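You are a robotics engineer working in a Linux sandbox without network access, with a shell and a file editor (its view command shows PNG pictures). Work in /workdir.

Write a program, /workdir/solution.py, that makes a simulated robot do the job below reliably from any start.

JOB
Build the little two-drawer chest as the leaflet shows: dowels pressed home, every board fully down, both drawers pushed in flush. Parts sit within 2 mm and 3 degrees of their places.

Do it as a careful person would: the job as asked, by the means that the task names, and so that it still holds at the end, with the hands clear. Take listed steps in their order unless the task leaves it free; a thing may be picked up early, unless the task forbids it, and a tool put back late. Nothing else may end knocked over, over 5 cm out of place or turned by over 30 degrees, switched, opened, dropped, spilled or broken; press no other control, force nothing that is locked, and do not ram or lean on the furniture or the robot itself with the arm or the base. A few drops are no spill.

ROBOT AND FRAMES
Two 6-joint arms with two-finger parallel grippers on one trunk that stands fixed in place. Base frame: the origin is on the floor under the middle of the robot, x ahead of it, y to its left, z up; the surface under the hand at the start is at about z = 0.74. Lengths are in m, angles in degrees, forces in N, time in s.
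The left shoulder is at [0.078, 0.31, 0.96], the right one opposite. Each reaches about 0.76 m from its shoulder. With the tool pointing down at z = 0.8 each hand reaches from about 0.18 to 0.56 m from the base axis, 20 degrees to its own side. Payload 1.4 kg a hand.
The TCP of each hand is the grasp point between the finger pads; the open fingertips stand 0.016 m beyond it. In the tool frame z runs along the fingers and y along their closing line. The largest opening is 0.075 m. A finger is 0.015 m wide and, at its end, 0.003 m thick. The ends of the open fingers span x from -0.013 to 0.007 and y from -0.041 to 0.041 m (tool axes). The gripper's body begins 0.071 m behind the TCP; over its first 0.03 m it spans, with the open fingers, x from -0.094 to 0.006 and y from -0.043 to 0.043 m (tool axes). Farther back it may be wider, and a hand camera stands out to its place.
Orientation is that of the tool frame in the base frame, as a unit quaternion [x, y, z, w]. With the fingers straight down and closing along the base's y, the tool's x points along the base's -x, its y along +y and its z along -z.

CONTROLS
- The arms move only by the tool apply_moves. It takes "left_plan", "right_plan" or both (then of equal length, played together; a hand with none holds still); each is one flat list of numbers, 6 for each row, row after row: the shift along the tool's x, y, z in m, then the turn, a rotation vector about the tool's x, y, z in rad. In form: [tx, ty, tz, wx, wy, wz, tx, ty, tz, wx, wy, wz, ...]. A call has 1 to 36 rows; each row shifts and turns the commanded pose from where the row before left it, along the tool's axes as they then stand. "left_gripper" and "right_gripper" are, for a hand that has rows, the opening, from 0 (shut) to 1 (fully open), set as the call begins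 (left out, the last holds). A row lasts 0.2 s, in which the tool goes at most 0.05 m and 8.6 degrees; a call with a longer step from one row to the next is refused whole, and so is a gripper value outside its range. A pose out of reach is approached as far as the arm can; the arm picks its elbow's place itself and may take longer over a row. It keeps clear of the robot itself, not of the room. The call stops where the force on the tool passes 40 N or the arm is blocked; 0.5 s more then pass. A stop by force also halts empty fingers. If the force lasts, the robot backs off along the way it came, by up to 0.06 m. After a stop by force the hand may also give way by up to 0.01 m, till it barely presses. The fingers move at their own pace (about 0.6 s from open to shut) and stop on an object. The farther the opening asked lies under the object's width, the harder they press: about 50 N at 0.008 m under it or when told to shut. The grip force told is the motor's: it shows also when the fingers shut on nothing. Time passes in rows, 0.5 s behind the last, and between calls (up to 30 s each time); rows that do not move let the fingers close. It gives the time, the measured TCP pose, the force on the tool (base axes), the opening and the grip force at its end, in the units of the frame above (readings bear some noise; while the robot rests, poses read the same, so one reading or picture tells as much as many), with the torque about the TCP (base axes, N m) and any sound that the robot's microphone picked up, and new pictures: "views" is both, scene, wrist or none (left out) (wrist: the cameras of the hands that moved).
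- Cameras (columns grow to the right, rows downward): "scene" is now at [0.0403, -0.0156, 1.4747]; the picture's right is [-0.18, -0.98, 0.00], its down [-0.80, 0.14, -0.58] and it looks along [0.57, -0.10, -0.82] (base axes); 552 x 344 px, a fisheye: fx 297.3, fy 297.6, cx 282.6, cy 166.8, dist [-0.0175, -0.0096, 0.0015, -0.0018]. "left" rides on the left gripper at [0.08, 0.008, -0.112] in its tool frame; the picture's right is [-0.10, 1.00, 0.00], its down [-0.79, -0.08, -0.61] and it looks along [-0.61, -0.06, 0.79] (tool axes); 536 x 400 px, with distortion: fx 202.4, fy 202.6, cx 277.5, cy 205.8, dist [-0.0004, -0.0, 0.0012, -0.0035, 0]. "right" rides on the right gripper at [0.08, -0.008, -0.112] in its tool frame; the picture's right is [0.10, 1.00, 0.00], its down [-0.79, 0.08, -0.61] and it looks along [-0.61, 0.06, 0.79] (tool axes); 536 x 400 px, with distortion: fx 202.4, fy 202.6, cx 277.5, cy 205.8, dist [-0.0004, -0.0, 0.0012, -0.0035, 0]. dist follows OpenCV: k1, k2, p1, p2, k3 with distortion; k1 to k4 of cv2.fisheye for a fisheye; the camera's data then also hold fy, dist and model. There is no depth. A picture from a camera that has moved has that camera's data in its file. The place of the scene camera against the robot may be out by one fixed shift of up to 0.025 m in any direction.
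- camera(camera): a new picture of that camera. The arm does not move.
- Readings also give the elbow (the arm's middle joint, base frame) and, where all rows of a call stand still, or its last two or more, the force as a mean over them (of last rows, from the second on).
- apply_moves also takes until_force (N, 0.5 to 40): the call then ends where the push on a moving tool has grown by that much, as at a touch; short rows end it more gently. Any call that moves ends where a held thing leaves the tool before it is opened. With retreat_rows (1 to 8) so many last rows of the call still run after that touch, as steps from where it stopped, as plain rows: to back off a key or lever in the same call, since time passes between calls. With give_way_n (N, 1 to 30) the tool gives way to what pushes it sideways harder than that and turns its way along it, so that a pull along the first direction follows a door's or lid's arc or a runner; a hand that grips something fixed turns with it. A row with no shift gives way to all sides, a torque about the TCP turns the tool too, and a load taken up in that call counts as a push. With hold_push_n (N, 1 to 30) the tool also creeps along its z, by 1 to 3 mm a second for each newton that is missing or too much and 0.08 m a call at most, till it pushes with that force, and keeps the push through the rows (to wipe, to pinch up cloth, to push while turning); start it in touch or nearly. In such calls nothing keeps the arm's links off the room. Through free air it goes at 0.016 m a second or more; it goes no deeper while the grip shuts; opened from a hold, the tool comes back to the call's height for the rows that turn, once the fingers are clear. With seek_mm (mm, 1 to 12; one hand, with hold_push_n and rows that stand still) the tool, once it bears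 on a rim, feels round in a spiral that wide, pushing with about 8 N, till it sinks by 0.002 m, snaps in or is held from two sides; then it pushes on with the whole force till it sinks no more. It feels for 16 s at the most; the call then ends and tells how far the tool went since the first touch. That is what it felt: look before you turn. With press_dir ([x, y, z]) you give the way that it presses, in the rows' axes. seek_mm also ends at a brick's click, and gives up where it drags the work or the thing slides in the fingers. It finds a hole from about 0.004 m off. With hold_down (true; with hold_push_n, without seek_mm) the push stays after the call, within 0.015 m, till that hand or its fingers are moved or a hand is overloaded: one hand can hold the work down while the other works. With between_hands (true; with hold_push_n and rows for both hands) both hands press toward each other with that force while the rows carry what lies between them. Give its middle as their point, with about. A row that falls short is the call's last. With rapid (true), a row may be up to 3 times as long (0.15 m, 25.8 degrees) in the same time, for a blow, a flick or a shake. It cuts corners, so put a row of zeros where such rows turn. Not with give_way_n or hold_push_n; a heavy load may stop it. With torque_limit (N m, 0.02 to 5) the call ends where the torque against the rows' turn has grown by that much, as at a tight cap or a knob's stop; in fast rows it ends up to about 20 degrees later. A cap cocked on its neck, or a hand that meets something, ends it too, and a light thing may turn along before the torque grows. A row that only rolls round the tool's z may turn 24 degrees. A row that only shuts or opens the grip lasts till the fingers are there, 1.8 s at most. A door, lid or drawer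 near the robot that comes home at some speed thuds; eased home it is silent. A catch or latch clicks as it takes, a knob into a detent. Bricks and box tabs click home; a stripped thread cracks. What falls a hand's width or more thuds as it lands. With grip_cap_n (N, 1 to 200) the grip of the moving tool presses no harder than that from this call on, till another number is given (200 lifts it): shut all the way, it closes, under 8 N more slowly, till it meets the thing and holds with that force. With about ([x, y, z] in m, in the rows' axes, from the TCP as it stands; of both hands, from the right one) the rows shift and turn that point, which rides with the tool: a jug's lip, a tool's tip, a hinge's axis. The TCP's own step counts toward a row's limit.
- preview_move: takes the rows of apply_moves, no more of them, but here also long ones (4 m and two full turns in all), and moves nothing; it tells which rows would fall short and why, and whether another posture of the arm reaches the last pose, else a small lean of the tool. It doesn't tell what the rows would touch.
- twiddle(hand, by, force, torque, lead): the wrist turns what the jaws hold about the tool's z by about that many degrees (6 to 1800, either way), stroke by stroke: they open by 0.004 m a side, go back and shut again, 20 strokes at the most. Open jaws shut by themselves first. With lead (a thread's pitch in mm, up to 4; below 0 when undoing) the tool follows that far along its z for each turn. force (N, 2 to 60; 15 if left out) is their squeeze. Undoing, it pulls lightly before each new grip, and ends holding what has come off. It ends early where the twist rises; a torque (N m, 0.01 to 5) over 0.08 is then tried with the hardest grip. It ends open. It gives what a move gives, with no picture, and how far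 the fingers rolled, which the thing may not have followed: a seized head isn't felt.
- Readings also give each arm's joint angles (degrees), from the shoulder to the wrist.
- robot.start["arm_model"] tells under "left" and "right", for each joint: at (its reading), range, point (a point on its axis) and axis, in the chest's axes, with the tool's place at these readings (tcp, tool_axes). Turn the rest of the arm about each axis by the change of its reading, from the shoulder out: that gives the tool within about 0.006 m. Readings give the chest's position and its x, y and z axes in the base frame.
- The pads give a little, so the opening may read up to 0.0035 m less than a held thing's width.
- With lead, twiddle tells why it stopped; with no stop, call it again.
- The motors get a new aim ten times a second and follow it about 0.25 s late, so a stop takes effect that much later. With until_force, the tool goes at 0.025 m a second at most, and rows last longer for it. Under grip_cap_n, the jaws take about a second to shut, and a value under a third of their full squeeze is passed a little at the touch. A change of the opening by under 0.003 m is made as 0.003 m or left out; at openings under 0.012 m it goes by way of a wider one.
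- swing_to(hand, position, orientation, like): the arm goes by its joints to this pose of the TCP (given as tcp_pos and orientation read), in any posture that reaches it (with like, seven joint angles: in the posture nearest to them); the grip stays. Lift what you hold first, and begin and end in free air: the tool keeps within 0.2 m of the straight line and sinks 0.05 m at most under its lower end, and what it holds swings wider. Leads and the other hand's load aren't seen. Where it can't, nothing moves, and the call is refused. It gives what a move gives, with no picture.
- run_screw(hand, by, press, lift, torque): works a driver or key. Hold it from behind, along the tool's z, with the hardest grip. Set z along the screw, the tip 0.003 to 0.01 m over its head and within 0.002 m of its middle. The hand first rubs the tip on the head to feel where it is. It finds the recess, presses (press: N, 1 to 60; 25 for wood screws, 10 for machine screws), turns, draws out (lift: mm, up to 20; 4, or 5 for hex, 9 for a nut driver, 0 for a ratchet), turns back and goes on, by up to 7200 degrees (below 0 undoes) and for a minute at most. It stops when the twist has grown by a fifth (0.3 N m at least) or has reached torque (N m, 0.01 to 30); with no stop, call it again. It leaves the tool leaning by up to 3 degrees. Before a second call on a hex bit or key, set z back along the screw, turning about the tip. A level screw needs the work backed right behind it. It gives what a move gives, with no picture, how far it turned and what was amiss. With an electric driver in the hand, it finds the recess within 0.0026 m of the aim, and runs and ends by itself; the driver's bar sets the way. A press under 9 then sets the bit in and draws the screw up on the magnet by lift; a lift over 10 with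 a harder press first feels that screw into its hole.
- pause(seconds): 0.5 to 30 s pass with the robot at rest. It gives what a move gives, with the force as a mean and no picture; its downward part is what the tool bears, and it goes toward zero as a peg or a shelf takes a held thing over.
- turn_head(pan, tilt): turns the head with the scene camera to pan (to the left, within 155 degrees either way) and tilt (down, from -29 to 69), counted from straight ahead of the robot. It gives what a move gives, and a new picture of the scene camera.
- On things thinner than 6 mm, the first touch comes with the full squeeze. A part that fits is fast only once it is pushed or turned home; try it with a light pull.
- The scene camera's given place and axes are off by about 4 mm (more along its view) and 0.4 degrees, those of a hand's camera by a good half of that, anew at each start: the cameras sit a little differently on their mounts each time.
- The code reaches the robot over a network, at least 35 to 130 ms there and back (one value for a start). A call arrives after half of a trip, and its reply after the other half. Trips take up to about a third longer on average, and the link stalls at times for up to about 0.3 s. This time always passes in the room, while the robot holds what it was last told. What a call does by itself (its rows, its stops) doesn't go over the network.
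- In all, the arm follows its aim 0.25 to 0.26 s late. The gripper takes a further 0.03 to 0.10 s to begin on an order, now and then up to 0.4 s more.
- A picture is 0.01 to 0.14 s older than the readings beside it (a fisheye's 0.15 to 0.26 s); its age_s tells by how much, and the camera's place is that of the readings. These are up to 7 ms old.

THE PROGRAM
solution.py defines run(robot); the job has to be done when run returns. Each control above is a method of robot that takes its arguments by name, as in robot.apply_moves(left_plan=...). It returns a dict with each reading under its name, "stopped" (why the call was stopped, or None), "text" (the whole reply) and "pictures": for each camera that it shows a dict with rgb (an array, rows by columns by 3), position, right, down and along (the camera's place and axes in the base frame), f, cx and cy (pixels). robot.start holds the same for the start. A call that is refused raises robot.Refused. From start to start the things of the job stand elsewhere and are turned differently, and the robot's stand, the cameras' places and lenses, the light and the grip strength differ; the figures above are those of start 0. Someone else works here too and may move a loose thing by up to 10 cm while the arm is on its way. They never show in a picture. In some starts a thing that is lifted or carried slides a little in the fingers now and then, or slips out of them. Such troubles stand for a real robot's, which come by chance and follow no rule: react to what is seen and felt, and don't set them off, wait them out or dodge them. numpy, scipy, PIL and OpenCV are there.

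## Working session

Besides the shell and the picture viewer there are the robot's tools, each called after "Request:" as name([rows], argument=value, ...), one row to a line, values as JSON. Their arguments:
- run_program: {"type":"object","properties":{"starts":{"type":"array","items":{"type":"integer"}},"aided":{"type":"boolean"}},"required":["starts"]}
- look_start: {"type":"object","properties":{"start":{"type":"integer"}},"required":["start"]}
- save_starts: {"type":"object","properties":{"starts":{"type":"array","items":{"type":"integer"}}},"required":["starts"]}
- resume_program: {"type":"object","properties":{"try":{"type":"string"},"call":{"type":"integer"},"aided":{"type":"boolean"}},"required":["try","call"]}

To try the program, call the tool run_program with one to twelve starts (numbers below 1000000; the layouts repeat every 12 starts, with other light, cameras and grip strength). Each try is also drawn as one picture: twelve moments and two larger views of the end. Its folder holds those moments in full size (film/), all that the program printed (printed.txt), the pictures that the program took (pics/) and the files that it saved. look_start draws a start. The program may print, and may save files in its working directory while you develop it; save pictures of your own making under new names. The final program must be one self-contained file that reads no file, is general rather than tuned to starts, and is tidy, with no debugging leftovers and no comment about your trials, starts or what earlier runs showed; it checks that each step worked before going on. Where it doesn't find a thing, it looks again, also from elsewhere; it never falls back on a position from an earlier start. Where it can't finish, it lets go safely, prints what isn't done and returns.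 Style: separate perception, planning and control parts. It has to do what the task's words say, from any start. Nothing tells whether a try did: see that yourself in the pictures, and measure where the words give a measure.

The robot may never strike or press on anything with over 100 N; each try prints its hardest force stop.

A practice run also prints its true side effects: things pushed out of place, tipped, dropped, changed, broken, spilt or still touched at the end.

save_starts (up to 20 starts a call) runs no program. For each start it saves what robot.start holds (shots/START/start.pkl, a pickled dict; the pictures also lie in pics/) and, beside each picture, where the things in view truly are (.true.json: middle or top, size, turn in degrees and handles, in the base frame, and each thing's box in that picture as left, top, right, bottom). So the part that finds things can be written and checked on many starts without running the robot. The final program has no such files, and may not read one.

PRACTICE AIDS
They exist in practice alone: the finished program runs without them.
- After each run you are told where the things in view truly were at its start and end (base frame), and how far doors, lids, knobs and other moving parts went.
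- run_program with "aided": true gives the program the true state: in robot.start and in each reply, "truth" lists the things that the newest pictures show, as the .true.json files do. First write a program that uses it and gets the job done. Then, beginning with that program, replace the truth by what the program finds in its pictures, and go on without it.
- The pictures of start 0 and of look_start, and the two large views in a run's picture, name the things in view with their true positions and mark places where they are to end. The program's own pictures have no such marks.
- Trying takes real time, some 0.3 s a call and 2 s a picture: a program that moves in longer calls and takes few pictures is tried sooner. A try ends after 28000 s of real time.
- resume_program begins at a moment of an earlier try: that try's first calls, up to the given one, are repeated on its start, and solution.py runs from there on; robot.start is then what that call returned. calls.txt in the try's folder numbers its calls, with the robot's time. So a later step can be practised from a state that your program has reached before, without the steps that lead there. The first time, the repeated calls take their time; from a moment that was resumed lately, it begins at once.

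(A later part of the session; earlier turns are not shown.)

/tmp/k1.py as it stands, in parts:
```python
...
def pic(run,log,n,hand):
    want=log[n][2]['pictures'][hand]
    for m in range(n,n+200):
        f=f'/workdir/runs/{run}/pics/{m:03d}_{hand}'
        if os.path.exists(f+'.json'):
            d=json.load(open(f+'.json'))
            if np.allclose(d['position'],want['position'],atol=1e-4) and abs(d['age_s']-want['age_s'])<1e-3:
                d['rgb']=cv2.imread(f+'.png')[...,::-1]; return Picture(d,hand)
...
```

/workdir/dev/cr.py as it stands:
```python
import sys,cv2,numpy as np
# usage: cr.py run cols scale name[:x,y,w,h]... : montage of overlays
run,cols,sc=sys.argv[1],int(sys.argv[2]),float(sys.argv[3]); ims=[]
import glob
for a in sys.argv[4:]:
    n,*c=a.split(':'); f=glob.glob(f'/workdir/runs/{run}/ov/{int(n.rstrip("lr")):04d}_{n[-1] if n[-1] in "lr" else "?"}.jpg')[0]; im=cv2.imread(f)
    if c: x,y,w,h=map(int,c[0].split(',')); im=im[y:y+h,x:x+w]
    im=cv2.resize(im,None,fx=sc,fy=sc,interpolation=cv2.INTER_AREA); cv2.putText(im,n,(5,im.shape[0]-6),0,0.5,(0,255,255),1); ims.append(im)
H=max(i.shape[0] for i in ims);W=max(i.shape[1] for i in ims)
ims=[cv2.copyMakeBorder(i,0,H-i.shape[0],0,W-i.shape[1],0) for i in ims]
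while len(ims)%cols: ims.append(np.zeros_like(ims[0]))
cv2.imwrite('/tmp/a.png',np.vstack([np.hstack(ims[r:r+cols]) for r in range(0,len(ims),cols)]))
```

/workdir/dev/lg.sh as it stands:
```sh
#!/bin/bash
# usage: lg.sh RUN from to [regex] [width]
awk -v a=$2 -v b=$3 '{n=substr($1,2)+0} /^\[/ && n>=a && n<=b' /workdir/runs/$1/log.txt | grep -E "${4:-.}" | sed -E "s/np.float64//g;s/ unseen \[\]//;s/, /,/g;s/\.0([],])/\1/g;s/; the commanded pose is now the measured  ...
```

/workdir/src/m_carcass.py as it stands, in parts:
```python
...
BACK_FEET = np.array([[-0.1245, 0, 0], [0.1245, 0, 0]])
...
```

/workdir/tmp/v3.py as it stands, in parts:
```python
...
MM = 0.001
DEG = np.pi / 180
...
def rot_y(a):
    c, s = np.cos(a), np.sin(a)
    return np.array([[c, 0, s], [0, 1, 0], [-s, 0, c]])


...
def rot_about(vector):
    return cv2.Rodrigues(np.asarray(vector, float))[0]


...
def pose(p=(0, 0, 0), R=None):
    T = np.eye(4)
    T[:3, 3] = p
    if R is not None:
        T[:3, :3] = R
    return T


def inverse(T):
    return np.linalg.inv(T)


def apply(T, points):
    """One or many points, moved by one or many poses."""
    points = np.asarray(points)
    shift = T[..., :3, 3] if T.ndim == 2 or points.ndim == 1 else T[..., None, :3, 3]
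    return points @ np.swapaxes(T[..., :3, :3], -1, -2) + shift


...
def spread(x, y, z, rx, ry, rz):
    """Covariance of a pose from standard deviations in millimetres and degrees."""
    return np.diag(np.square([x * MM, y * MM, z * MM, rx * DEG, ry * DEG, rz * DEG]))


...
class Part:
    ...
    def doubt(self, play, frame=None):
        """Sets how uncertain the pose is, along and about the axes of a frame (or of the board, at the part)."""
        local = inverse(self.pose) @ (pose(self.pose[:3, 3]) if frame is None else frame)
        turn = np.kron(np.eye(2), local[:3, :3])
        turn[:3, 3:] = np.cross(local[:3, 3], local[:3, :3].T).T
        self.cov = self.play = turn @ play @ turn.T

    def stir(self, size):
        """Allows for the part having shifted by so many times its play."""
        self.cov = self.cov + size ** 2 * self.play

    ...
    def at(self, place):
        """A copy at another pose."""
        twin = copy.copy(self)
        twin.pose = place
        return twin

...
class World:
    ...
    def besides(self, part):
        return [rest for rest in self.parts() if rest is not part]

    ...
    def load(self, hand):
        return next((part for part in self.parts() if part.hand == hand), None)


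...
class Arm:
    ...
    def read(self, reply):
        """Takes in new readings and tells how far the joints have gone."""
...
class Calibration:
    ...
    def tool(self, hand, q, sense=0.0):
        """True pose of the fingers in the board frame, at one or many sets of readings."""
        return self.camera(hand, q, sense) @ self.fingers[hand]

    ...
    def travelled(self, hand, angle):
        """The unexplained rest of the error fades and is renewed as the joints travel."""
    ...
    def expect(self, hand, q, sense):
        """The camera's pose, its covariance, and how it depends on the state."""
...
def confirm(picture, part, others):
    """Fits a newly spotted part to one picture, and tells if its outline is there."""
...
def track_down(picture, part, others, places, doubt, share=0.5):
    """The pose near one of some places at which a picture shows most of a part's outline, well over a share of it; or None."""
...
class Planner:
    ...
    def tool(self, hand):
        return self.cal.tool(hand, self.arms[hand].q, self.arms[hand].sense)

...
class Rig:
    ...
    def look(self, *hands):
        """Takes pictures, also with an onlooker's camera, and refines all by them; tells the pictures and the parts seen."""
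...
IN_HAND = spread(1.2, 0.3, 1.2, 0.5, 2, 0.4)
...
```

```bash
cd /workdir; dev/lg.sh 051_start239 1 640 "==|TROUBLE|dowels|next_stop|fingers" 200 | grep -v "join\|drive\|insert\|hand_over\|fingers . 20\|lay_out" | tail -70
```

```text
481 dowels [([294.8,-87,-3.6],[301,-82,-5])]
481 == nudge [294.8,-87,-3.6] [301,-82,-5] right -0.0 known 1 empty 1
493 dowels [([291.7,-88,-3.4],[293,-85,-5])]
493 == nudge [291.7,-88,-3.4] [293,-85,-5] right -0.0 known 1 empty 1
504 dowels [([277.7,-90.4,-4.1],[285,-86,-5])]
504 == nudge [277.7,-90.4,-4.1] [285,-86,-5] right -0.0 known 1 empty 1
506 == pick [277.6,-90.1,-4.1] [285,-86,-5] right -3.9 True known 2 empty 1
523 fingers r 0.0 0.0 tip [274.7,-90.8,-6]
523 TROUBLE the right fingers have missed their hold
523 == recover 
528 dowels [([283,-88,-3.4],[285,-86,-5])]
528 == nudge [283,-88,-3.4] [285,-86,-5] right -0.0 known 1 empty 1
540 dowels [([274.2,-87.4,-3.4],[277,-87,-5])]
540 == nudge [274.2,-87.4,-3.4] [277,-87,-5] right -0.0 known 1 empty 1
552 dowels [([267.1,-88.5,-3.5],[270,-89,-5])]
552 == nudge [267.1,-88.5,-3.5] [270,-89,-5] right -0.0 known 1 empty 1
561 dowels [([258.9,-90.1,-3.5],[262,-90,-5])]
561 == pick [258.9,-90.1,-3.5] [262,-90,-5] right -3.2 True known 1 empty 1
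568 fingers r 0.0 0.0 tip [262.5,-89.8,-4.7]
568 TROUBLE the right fingers have missed their hold
568 == recover 
573 dowels [([360.6,-76.8,-3.2],[365,-72,-5])]
573 TROUBLE no loose dowel can be taken
573 == recover 
577 == scene [0.6,-0.1]
579 dowels [([363,-66,-3.3],[365,-72,-5])]
579 TROUBLE no loose dowel can be taken
579 == recover 
583 dowels [([360.4,-75.1,-3.2],[365,-72,-5])]
583 TROUBLE no loose dowel can be taken
583 == recover 
587 dowels [([362.7,-74.7,-3.5],[365,-72,-5])]
587 TROUBLE no loose dowel can be taken
587 == recover 
591 dowels [([362.6,-74.5,-3.2],[365,-72,-5])]
591 TROUBLE no loose dowel can be taken
591 == recover 
595 dowels [([362.8,-73.5,-3.5],[365,-72,-5])]
595 TROUBLE no loose dowel can be taken
595 == recover 
599 dowels [([363.4,-69.6,-3.6],[365,-72,-5])]
599 TROUBLE no loose dowel can be taken
599 == recover 
603 dowels [([362.1,-74.4,-3.3],[365,-72,-5])]
603 TROUBLE no loose dowel can be taken
603 == recover 
607 dowels [([362.8,-75.5,-3.3],[365,-72,-5]),([389.2,-183.6,-3.6],[365,-72,-5])]
607 TROUBLE no loose dowel can be taken
607 == recover 
611 dowels [([363.1,-74.9,-3.4],[365,-72,-5])]
611 TROUBLE no loose dowel can be taken
611 == recover 
615 dowels [([361.9,-73.8,-3.6],[365,-72,-5])]
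615 TROUBLE no loose dowel can be taken
615 == recover 
619 dowels [([359.6,-74.4,-3.1],[365,-72,-5])]
619 TROUBLE no loose dowel can be taken
619 == recover 
623 dowels [([361.3,-75.3,-3.2],[365,-72,-5])]
623 TROUBLE no loose dowel can be taken
623 == recover 
627 dowels [([360.7,-75.9,-3.3],[365,-72,-5])]
627 TROUBLE no loose dowel can be taken
627 == recover 
631 dowels [([360.4,-76,-3],[365,-72,-5])]
631 TROUBLE no loose dowel can be taken
631 == recover 
635 dowels [([362.4,-73.9,-3.4],[365,-72,-5])]
635 TROUBLE no loose dowel can be taken
635 == recover 
```

```bash
cd /workdir; dev/lg.sh 051_start239 1 485 "== (pick|nudge|slid)|TROUBLE|dowels" 170 | tail -32;  dev/lg.sh 051_start239 504 573 . 170 | grep -v "^[0-9]* look" ; python3 dev/cr.py 051_start235 3 1 853l 853r 866l 866r 874l 874r
```

```text
60 == slid [411,-49.2] [413.5,-49.1] ([421,-50,749],[0,0,0])
64 dowels [([155.9,-182.8,3.8],[155,-183,4]),([0.8,-82.2,3.7],[1,-83,4]),([7.2,-150.3,3.7],[7,-151,4]),([3.4,-203.8,3.7],[3,-204,4]),([318.8,-78.8,-3.4],[322,-77,-5]),([-
64 == pick [155.9,-182.8,3.8] [155,-183,4] right -0.6 False known 6 empty 6
115 == pick [0.5,-83.1,3.9] [1,-83,4] right -1.6 True known 5 empty 5
187 == pick [7.3,-150.7,4] [7,-151,4] right -1.8 True known 4 empty 4
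204 == pick [-131,28.1,44.1] [-130,29,44] right -0.2 False known 3 empty 4
266 dowels [([321.9,-76.4,-5],[43,-127,21]),([-99.7,-151.9,3.6],[3,-204,4])]
288 == pick [-99.6,-152,3.7] [-100,-152,4] right -1.2 True known 2 empty 3
309 == pick [-128.7,119.6,44] [-129,120,44] left -0.2 False known 2 empty 3
366 dowels [([322,-75.8,-5],[322,-77,-5]),([3.4,-204.7,3.8],[3,-204,4])]
366 == pick [3.4,-204.7,3.8] [3,-204,4] right -2.6 True known 2 empty 2
440 == nudge [321.4,-76.1,-5.2] [322,-77,-5] right -5.7 known 1 empty 1
454 dowels [([313.9,-76.9,-3.5],[317,-79,-5])]
454 == nudge [313.9,-76.9,-3.5] [317,-79,-5] right -0.1 known 1 empty 1
463 dowels [([303.6,-77.3,-3.4],[307,-81,-5])]
463 == nudge [303.6,-77.3,-3.4] [307,-81,-5] right -0.0 known 1 empty 1
481 dowels [([294.8,-87,-3.6],[301,-82,-5])]
481 == nudge [294.8,-87,-3.6] [301,-82,-5] right -0.0 known 1 empty 1
504 dowels [([277.7,-90.4,-4.1],[285,-86,-5])]
504 == nudge [277.7,-90.4,-4.1] [285,-86,-5] right -0.0 known 1 empty 1
506 == pick [277.6,-90.1,-4.1] [285,-86,-5] right -3.9 True known 2 empty 1
513 settle r [-2.4,-1,-4.4]
518 settle r [2.3,1,2.6]
520 settle r [-0,0.4,-0.7]
523 fingers r 0.0 0.0 tip [274.7,-90.8,-6]
523 TROUBLE the right fingers have missed their hold
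523 == recover 
528   stray drawer (54,36) [-0,0.7,-0] 0.5
528 dowels [([283,-88,-3.4],[285,-86,-5])]
528 == nudge [283,-88,-3.4] [285,-86,-5] right -0.0 known 1 empty 1
534 settle r [0.4,0.2,0.8]
540 dowels [([274.2,-87.4,-3.4],[277,-87,-5])]
540 == nudge [274.2,-87.4,-3.4] [277,-87,-5] right -0.0 known 1 empty 1
546 settle r [0.6,0.1,0.4]
552 dowels [([267.1,-88.5,-3.5],[270,-89,-5])]
552 == nudge [267.1,-88.5,-3.5] [270,-89,-5] right -0.0 known 1 empty 1
555 settle r [0.8,0.2,0.4]
561 dowels [([258.9,-90.1,-3.5],[262,-90,-5])]
561 == pick [258.9,-90.1,-3.5] [262,-90,-5] right -3.2 True known 1 empty 1
562 DESYNC ('right',) [ 0.1  1.4 -2.4  1.5 -0.5 -0.4]
565 settle r [0.1,0.3,1.3]
568 fingers r 0.0 0.0 tip [262.5,-89.8,-4.7]
568 TROUBLE the right fingers have missed their hold
568 == recover 
573 dowels [([360.6,-76.8,-3.2],[365,-72,-5])]
573 TROUBLE no loose dowel can be taken
573 == recover 
```

View /tmp/a.png

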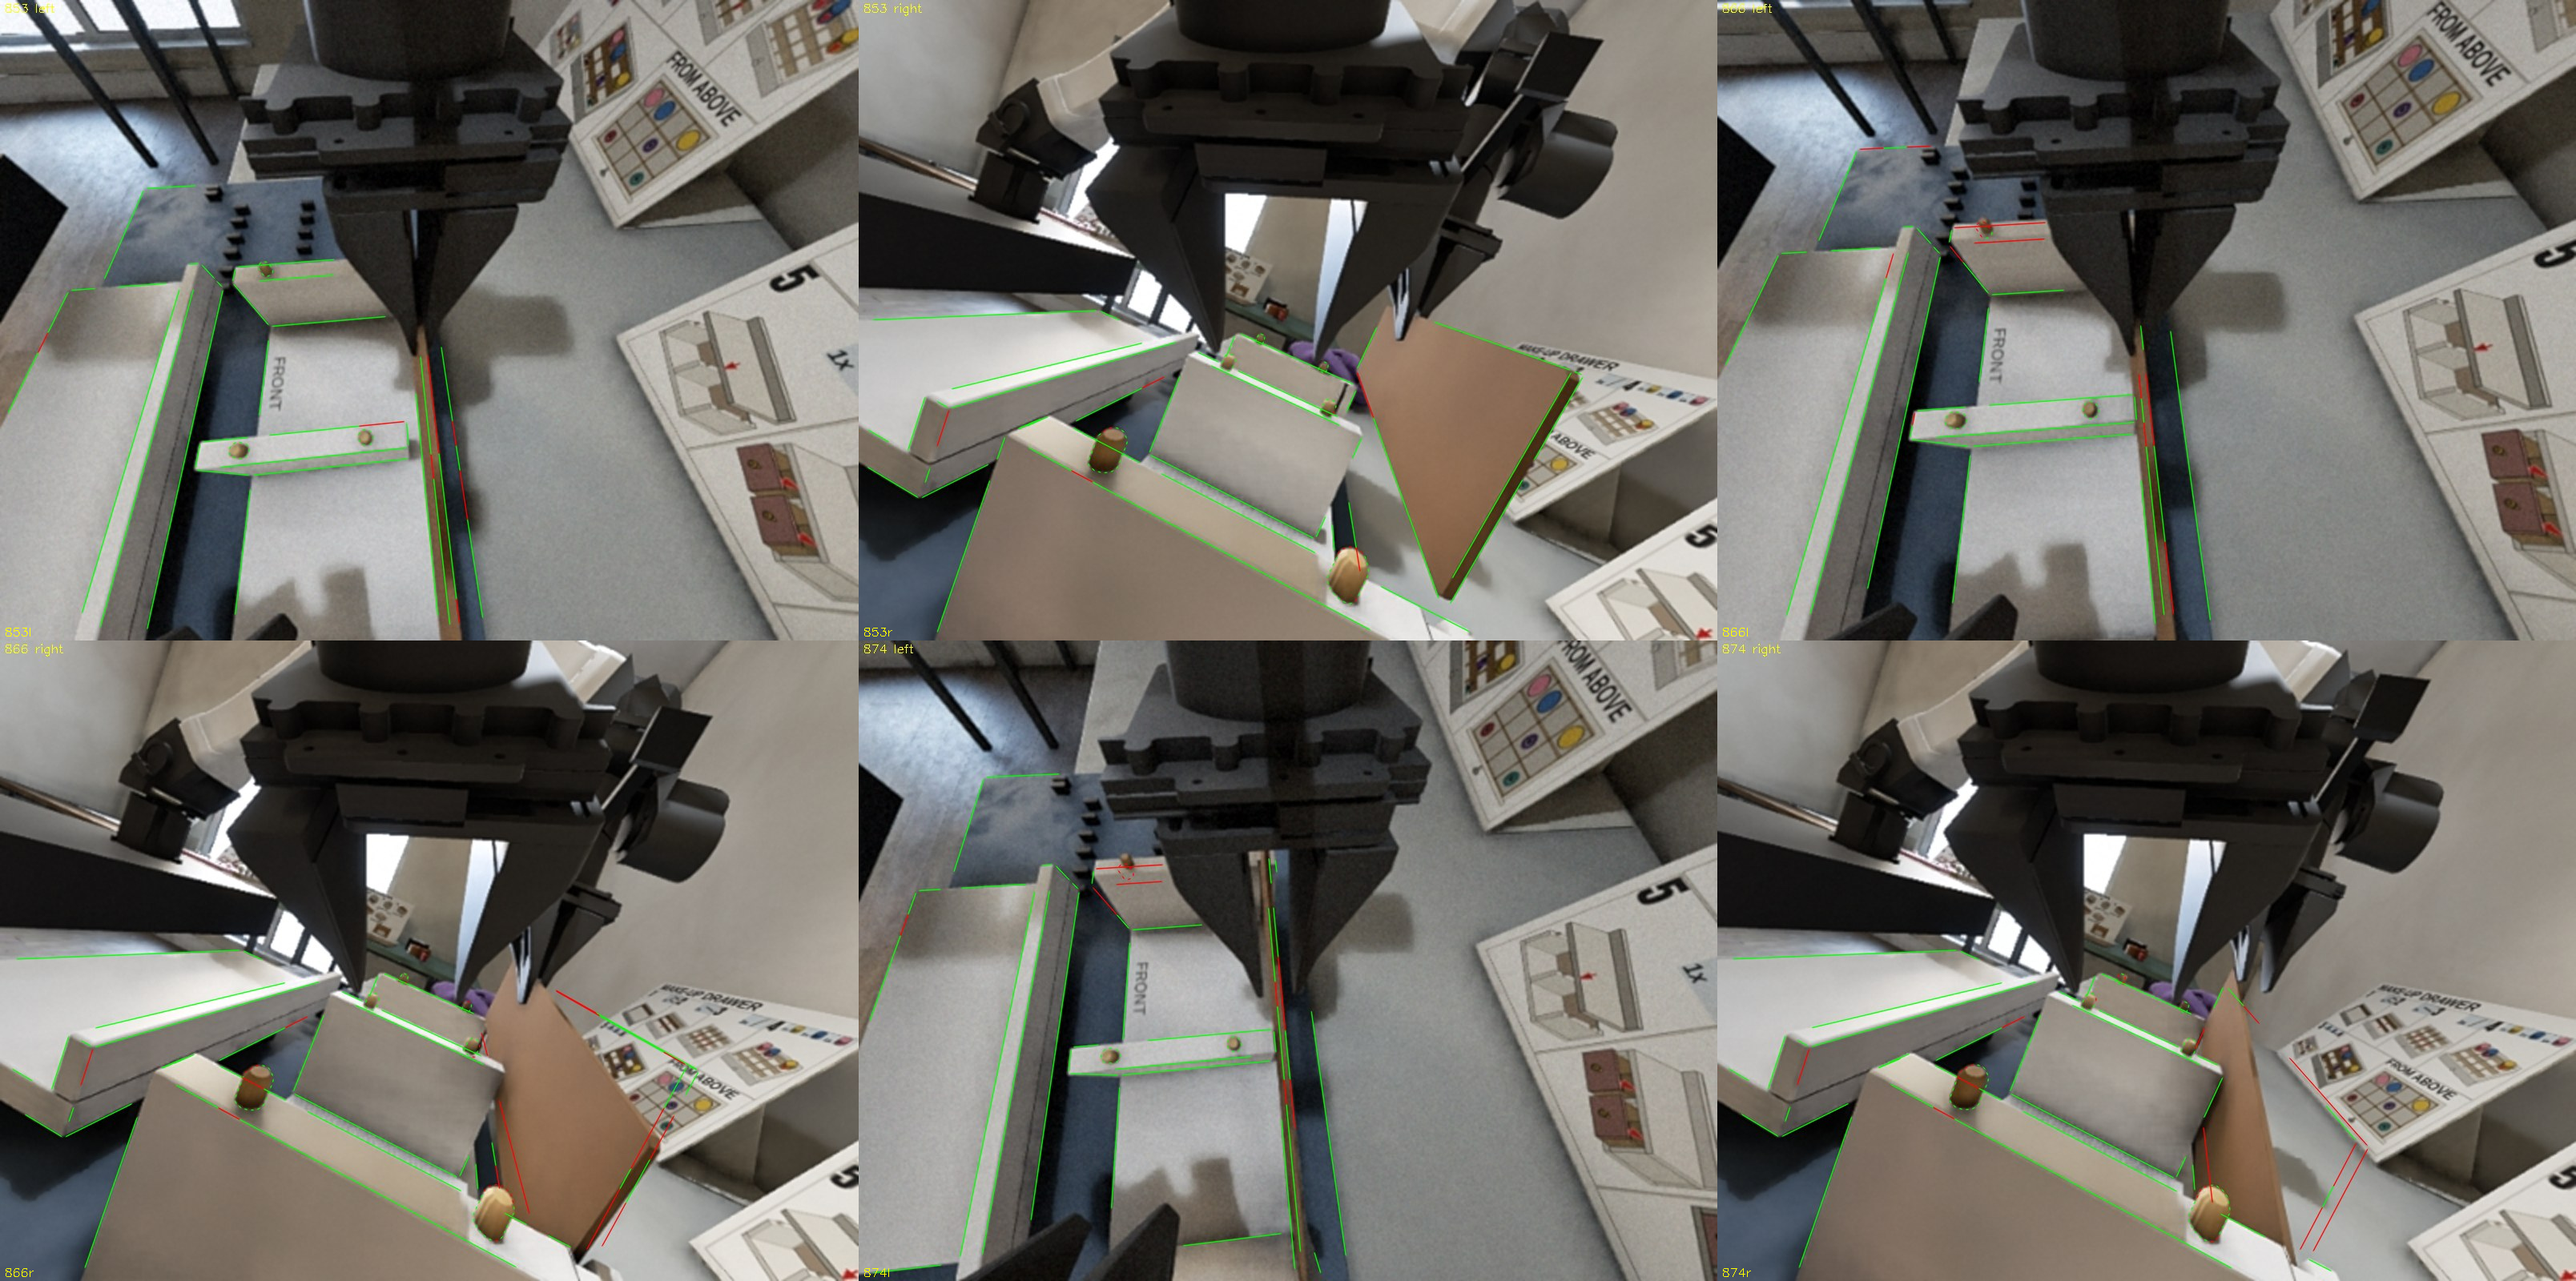

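```bash
cd /workdir; cat src/k_board.py; grep -h "lower back 60" -A1 runs/04[0267]_*/log.txt runs/051_*/log.txt | grep look | grep -o "'held', ([0-9]*, [0-9]*)" | tr -d "'(),held" | awk '{printf "%.2f\n",$2/$1}' | sort -n | head -20 | tr '\n' ' '; echo; grep -E "lower back (45|25|8)" runs/04[0267]_*/log.txt runs/051_*/log.txt | awk '$7>4.5' | cut -c6-150
```

```text
# ======================================================================================
# The job: handling parts, and bringing the work within reach
# ======================================================================================

IN_HAND = spread(1.2, 0.3, 1.2, 0.5, 2, 0.4)


class Bench:
    """Takes hold of parts and moves them about."""

    def __init__(self, survey):
        self.survey, self.rig, self.world, self.cal, self.plan = survey, survey.rig, survey.world, survey.cal, survey.plan

    def line_up(self, hand, aim, gap, point=TIP_MIDDLE, way=UP, within=0.0008, turn=DEG, tries=4):
        """Brings a hand, under the cameras' eyes, to a gap short of the pose that the aim gives by the latest pictures."""
        for _ in range(3):
            self.rig.settle(hand, shifted(aim(), gap * way), point, within, tries, way, turn)
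            self.rig.look(hand)
            if self.world.chest.lost:
                raise Trouble('the chest is not where it was')
            if self.rig.is_at(hand, shifted(aim(), gap * way), point, 1.5 * within, way, 1.5 * turn):
                break

    def grip(self, hand, *widths):
        """Shuts the fingers, and checks that they have stopped on something of one of these widths."""
        width = self.rig.set_fingers(hand, 0)
        if not any(max(wanted - 0.004, 0.001) < width < wanted + 0.0025 for wanted in widths):
            raise Trouble(f'the {hand} fingers have missed their hold')
        return width

    def check_hold(self, part, doubt=IN_HAND):
        """Measures how a part sits in the fingers, even if it has swung round between them."""
        part.doubt(doubt, self.rig.tool(part.hand))
        pictures, seen = self.rig.look(part.hand)
        if self.rig.arms[part.hand].width < 0.001:
            raise Trouble(f'the {part.name} has slipped from the fingers')
        if part.lost:
            tool = self.rig.tool(part.hand)
            swung = [tool @ pose(R=rot_y(angle * DEG)) @ part.grip for angle in range(-60, 61, 8)]
            place = track_down(pictures[0], part, self.world.besides(part), swung, spread(4, 4, 4, 3, 3, 3))
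            part.grip, part.lost = part.grip if place is None else inverse(tool) @ place, False
            self.rig.carry()
        return part in seen

    def take(self, part, choice, errand=None):
        """Grips a wall of a part from above and lifts the part clear."""
        hand = choice.hand
        self.rig.go(hand, raised(part.pose @ choice.tool, 0.05), choice.opening)
        part.stir(0.7)
        if part not in self.rig.look(hand)[1]:
            part.lost = True
            raise Trouble(f'the {part.name} is not where it was')
        self.line_up(hand, lambda: part.pose @ choice.tool, 0.028, within=0.0012)
        self.rig.glide(hand, part.pose @ choice.tool)
        self.rig.settle(hand, part.pose @ choice.tool, within=0.0015, tries=2)
        self.rig.look(hand)
        self.pinch(part, choice)
        part.taken_from, part.errand, part.base = part.pose, errand, None
        self.lift(part)
        self.check_hold(part)

    def lift(self, part):
        """Raises a held part until it is out of whatever guides it."""
        for _ in range(3):
            self.rig.rise(part.hand, 0.03)
            if Solids(self.plan.things()).distance(apply(part.pose, part.shell())).min() > 0.002:
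                break

    def pinch(self, part, choice):
        """Shuts the fingers on a wall, which draws it in line with them."""
        self.grip(choice.hand, choice.width)
        off = step_between(choice.tool, inverse(part.pose) @ self.rig.tool(choice.hand))
        part.hand, part.grip = choice.hand, inverse(choice.tool @ step_pose(off * [1, 0, 1, 0, 1, 0]))

    def pass_on(self, part, choice, place):
        """Has the other hand take a held wall over its upper edge, at a place."""
        giver, taker = part.hand, choice.hand
        self.bring(part, place)
        self.rig.travel(taker, part.pose @ raised(choice.tool, 0.05), choice.opening + 0.006)
        for gap in (0.028, 0.028, 0):
            self.rig.look(*HANDS)
            self.rig.settle(taker, part.pose @ raised(choice.tool, gap), within=0.0015, tries=3)
        self.pinch(part, choice)
        self.rig.set_fingers(giver, choice.opening + 0.006)
        self.rig.glide(giver, self.plan.withdrawal(giver))
        self.rig.park(giver)
        self.check_hold(part)

    def hover(self, part, base, place, point=(0, 0, 0), way=UP, within=0.0008, turn=0.4 * DEG, tries=7):
        """Lines up a point of a held part with a place in the frame of a base."""
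        point = apply(part.grip, point)
        self.line_up(part.hand, lambda: base.pose @ place @ inverse(part.grip), 0, point, way, within, turn, tries)

    def bring(self, part, place, *onward):
        """Carries a held part to a place; if it has turned too far in the fingers for that or what follows, it is to go back."""
        tools = np.array([place, *onward]) @ inverse(part.grip)
        if not part.fallen and joint_room(self.cal.joints(part.hand, tools)).min() < -5 * DEG:
            part.errand = part.taken_from
            raise Trouble(f'the {part.name} sits badly in the fingers')
        self.rig.go(part.hand, tools[0])
        self.check_hold(part)

    def set_down(self, part, place):
        hand = part.hand
        self.bring(part, raised(place, 0.025))
        self.hover(part, self.world.board, raised(place, 0.006), within=0.002, turn=DEG, tries=4)
        self.rig.glide(hand, raised(place, -0.0015) @ inverse(part.grip), 0.003)
        self.rig.release(hand, self.rig.arms[hand].width + 0.012)
        part.rest(place[2, 3])
        self.rig.rise(hand, 0.04)
        self.rig.look(hand)

    def deliver(self, part):
        """Sets a part down at the end of its errand; should that fail, its errand is to go back."""
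        place, part.errand = part.errand, part.taken_from
        self.set_down(part, place)

    def fetch(self, part, last_grips, goals, grips=None, stages=()):
        """Takes up a part so that it can go through its goals, and sets it down for a new grip where that is needed."""
        for _ in range(4):
            choice, stage = self.plan.transfer(part, last_grips, goals, grips or last_grips, stages)
            if not choice:
                break
            self.take(part, choice, stage)
            if stage is None:
                return
            self.deliver(part)
        raise Trouble(f'no hand can bring the {part.name} to its place')

    def push_down(self, point, force):
        """Presses on a point with the shut fingers."""
        choice = self.plan.either(touches(point + 0.008 * UP, -UP), [np.eye(4)])
        if not choice:
            raise Trouble('no hand can press there')
        self.rig.go(choice.hand, raised(choice.tool, 0.015), 0.0)
        self.line_up(choice.hand, lambda: choice.tool, -0.003, within=0.0015)
        self.rig.press(choice.hand, force)
        self.rig.relax(choice.hand)
        self.rig.rise(choice.hand, 0.035)

    def take_handle(self, hand, moved):
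        for _ in range(3):
            choice = self.plan.handle(hand, moved)
            if not choice:
                raise Trouble(f'the {hand} hand finds no hold on the work board')
            over = self.plan.above(hand, choice.tool, 0.05 if hand == 'right' else 0.075)
            self.rig.go(hand, over, choice.opening)
            self.survey.update_dowels(self.rig.look(hand)[0][0])
            if self.plan.leeway(choice) > 0.002:
                break
        self.rig.settle(hand, over, within=0.002)
        self.line_up(hand, lambda: choice.tool, 0.014, within=0.0012)
        self.rig.glide(hand, choice.tool)
        self.grip(hand, choice.width)
        return choice.opening

    def slide_board(self, goal):
        """Slides the work board with both hands to a pose in the base frame."""
        start = self.cal.board()
        moved = inverse(start) @ goal
        openings = {hand: self.take_handle(hand, moved) for hand in HANDS}
        first = {hand: self.rig.tool(hand) for hand in HANDS}
        way = unit(moved[:3, 3])
        forces = {hand: 6 * way + 4 * UP for hand in HANDS}
        try:
            for _ in range(20):
                left_over = max((apply(moved, first[hand][:3, 3]) - self.rig.tool(hand)[:3, 3]) @ way for hand in HANDS)
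                if left_over < 0.005:
                    break
                ends = {hand: shifted(moved @ first[hand], -max(left_over - 0.02, 0) * way) for hand in HANDS}
                self.rig.follow({hand: self.rig.course(hand, raised(end, (self.rig.tool(hand) - end)[2, 3]), forces[hand])
                                 for hand, end in ends.items()}, 0.006)
                # Pushing along the table also drives the soft arms up or down; they are kept lifting a little.
                forces = {hand: 0.7 * np.clip(self.rig.arms[hand].force[2] + 3, -15, 15) * UP for hand in HANDS}
        finally:
            with contextlib.suppress(Trouble):
                self.rig.relax(*HANDS)
            before, after = (np.array([tools[hand][:3, 3] * [1, 1, 0] for hand in HANDS])
                             for tools in (first, {hand: self.rig.tool(hand) for hand in HANDS}))
            R = rot_z(np.diff([np.arctan2(*(ends[0] - ends[1])[1::-1]) for ends in (before, after)])[0])
            self.survey.shift_board(start @ pose(after.mean(axis=0) - R @ before.mean(axis=0), R), 4 * MM, 0.7 * DEG)
            self.world.dowels = []
            for hand in HANDS:
                self.rig.set_fingers(hand, openings[hand])
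            for hand in HANDS:
                self.rig.rise(hand, 0.09, 0.012)
            for hand in HANDS:
                self.rig.look(hand)
0.54 0.76 0.78 0.80 0.81 0.81 0.82 0.83 0.83 0.83 0.84 0.85 0.86 0.86 0.87 0.88 0.88 0.89 0.89 0.89 
051_start235/log.txt:[868 1717s] lower back 25.0 stays 18.0 ([53.7, -11.3, 59.7], [-3.1, 3.1, 89.6]) [-4, 6, 26]
```

```bash
cd /workdir; sed -n 398,440p src/d_vision.py; cat > /tmp/g1.py <<'EOF'
__name__='x'; exec(open('/tmp/k1.py').read())
def state(run,ck,n):
    job=load(run+'/'+ck); log=pickle.load(open(f'/workdir/runs/{run}/log.pkl','rb')); rig=job.rig
    for name,k,r in log[P.n:n+1]:
        for h,a in rig.arms.items():
            if h+'_tcp_pos' in r:
                mv=a.read(r)
                if mv>0.15*DEG: rig.cal.travelled(h,mv)
    def pictures(*hands):
        ps=[pic(run,log,n,h) for h in hands]
        for p in ps: a=rig.arms[p.hand]; p.pose,p.cov,_=rig.cal.expect(a.hand,a.q,a.sense)
        return ps
    rig.pictures=pictures
    return job,log
if sys.argv[0].endswith('g1.py'):
    job,log=state('051_start235','stand_uprights',866); w=job.world; rig=job.rig; b=w.back
    print([ (t['centre'],t['tilt']) for t in log[866][2]['truth'] if 'back' in t['name']])
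    b.hand='left'; b.pose=w.chest.pose@pose(np.array([55.7,-0.7,79.7])*MM,rot_about(np.array([0.3,0.7,90.9])*DEG)); b.grip=inverse(rig.tool('left'))@b.pose
    rig.onlooker='right'; w.chest.stir(1); b.doubt(IN_HAND,rig.tool('left')); g0=b.grip
    ps,seen=rig.look('left'); print(ps[0].counts[b],b.lost)
    feet=lambda T:np.round(apply(inverse(w.chest.pose)@T,BACK_FEET)/MM-[57,0,92],1).tolist()
    print(feet(b.pose)); tool=rig.tool('left')
    swung=[tool@pose(R=rot_y(a*DEG))@g0 for a in range(-60,61,8)]
    for p in ps:
        t0=time.time(); pl=track_down(p,b,w.besides(b),swung,spread(4,4,4,3,3,3)); print(p.hand,pl is not None and feet(pl),time.time()-t0)
        for s in swung[4:12]:
            tw=b.at(s); tw.doubt(spread(4,4,4,3,3,3)); ok=confirm(p,tw,w.besides(b)); print('  ',ok,p.counts[tw],feet(tw.pose))
EOF
python3 /tmp/g1.py
```

```text
    return max(map(part.at, starts), key=support)


def observe(pictures, parts, blockers):
    """Refines the cameras and all parts but the first; does so anew if one of them has strayed."""
    before = [(thing, thing.pose, thing.cov) for thing in pictures + parts + blockers]
    seen = refine(pictures, parts, parts[1:], blockers)
    places = {part: seek(pictures, part, [rest for rest in parts if rest is not part] + blockers) for part in parts[1:]}
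    strays = {part: place for part, place in places.items() if place is not None}
    if strays:
        for thing, place, cov in before:
            thing.pose, thing.cov = strays.get(thing, place), cov
        for part in strays:
            part.stir(1)
        seen = refine(pictures, parts, parts[1:], blockers)
    for part, (looked, found) in pictures[0].counts.items():
        missing = looked >= 25 and found < 0.3 * looked and all(picture.sound for picture in pictures)
        part.lost = bool(part.boxes) and part not in seen and (part.lost or missing)
    return seen


def foresee(picture, part, base, blockers):
    """How uncertain the corners of a part would be against a base, going by one picture that is yet to be taken."""
    outline = Outline(picture, [part, base], Solids([part, base, *blockers], bulk=False))
    noise = np.hypot(outline.noise, 0.3 * MM * np.linalg.norm(outline.slope, axis=1))
    J = outline.jacobian(part.pose) / (noise * np.where(outline.sides[:, 0] == outline.sides[:, 1], 2, 1))[:, None]
    prior = np.linalg.inv(part.play + spread(1.5, 1.5, 1.5, 0.5, 0.5, 0.5) * (1 if part.hand else 0.2))
    cov = sum(np.linalg.inv(J[outline.owner == i].T @ J[outline.owner == i] + prior) for i in (0, 1))
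    levers = np.array([np.c_[np.eye(3), np.cross(np.eye(3), corner).T] for corner in part.shell(1.0)])
    return np.sqrt(np.einsum('nij,jk,nik->n', levers, cov, levers).mean())
[([0.508, 0.172, 0.861], 9)]
(64, 38) False
[[0.2, -124.3, -15.0], [-3.2, 124.6, -11.3]]
left [[0.9, -110.8, -38.8], [-4.7, 133.8, 7.4]] 0.3830227851867676
   True (29, 20) [[1.1, -96.4, -52.5], [-5.8, 140.9, 22.7]]
   True (29, 19) [[1.2, -98.1, -52.7], [-5.8, 140.1, 19.5]]
   True (31, 23) [[0.9, -110.8, -38.8], [-4.7, 133.8, 7.4]]
   True (29, 20) [[0.6, -122.0, -24.9], [-3.7, 126.1, -5.2]]
   True (24, 16) [[0.1, -131.8, -7.5], [-2.7, 116.9, -18.7]]
   True (23, 16) [[-0.7, -139.6, 11.1], [-0.8, 105.6, -32.1]]
   True (32, 17) [[-0.9, -141.0, 43.4], [-2.4, 93.1, -41.7]]
   True (15, 9) [[-1.8, -144.2, 63.5], [-2.6, 76.6, -51.6]]
right [[-0.1, -115.6, -33.7], [-4.6, 130.8, 1.4]] 0.2842385768890381
   False (18, 5) [[-1.7, -78.0, -76.8], [-2.8, 142.9, 38.1]]
   False (21, 9) [[-1.1, -95.2, -61.0], [-3.1, 139.5, 22.1]]
   True (24, 21) [[-0.1, -115.6, -33.7], [-4.6, 130.8, 1.4]]
   True (24, 17) [[-4.0, -121.0, -30.4], [-6.6, 126.8, -5.6]]
   True (33, 21) [[-5.9, -127.3, -6.5], [-8.8, 121.6, -2.6]]
   False (37, 17) [[1.3, -137.6, 21.0], [-3.5, 105.4, -33.0]]
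   False (48, 18) [[1.7, -140.6, 44.1], [-3.4, 92.5, -43.1]]
   False (47, 20) [[2.2, -140.4, 67.5], [-3.3, 78.4, -51.3]]
```

```bash
cd /workdir; wc -l src/*.py; ls tmp runs | tail -40; cat dev/ed.py; cat dev/mk.sh
```

```text
   118 src/a_geometry.py
   181 src/b_kit.py
   150 src/c_arm.py
   428 src/d_vision.py
    97 src/e_calibration.py
   290 src/f_search.py
   211 src/g_grips.py
   527 src/h_planner.py
   247 src/i_control.py
   241 src/j_survey.py
   190 src/k_board.py
   310 src/l_dowels.py
   253 src/m_carcass.py
   158 src/n_drawers.py
   135 src/z_job.py
    20 src/zz_run.py
  3556 total
047_start199
047_start200
047_start201
047_start202
047_start203
047_start204
047_start205
047_start206
047_start207
047_start208
047_start209
049_start210
049_start211
049_start214
049_start216
050_start222
050_start226
050_start228
051_start229
051_start230
051_start231
051_start232
051_start233
051_start234
051_start235
051_start236
051_start237
051_start238
051_start239
051_start240

tmp:
a.png
b.png
src_ctx_before_chest
src_pre_fall
src_v2
v1.py
v2.py
v3.py
def sub(f,a,b):
    f='/workdir/'+f; s=open(f).read(); assert a in s,(f,a); open(f,'w').write(s.replace(a,b,1))
def cut(f,a,b,new):
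    f='/workdir/'+f; s=open(f).read(); i=s.index(a); j=s.index(b,i) if b else len(s); open(f,'w').write(s[:i]+new+s[j:])
import glob as _g
for _f in _g.glob('/workdir/src/[a-z]_*.py'): globals()[_f.split('/')[-1][0].upper()]='src/'+_f.split('/')[-1]
#!/bin/bash
# usage: mk.sh files... : dev build of solution.py
cd /workdir; cat src/[a-z]_*.py dev/dbg.py dev/probe.py dev/hooks.py "$@" > solution.py; python3 -m py_compile solution.py
```

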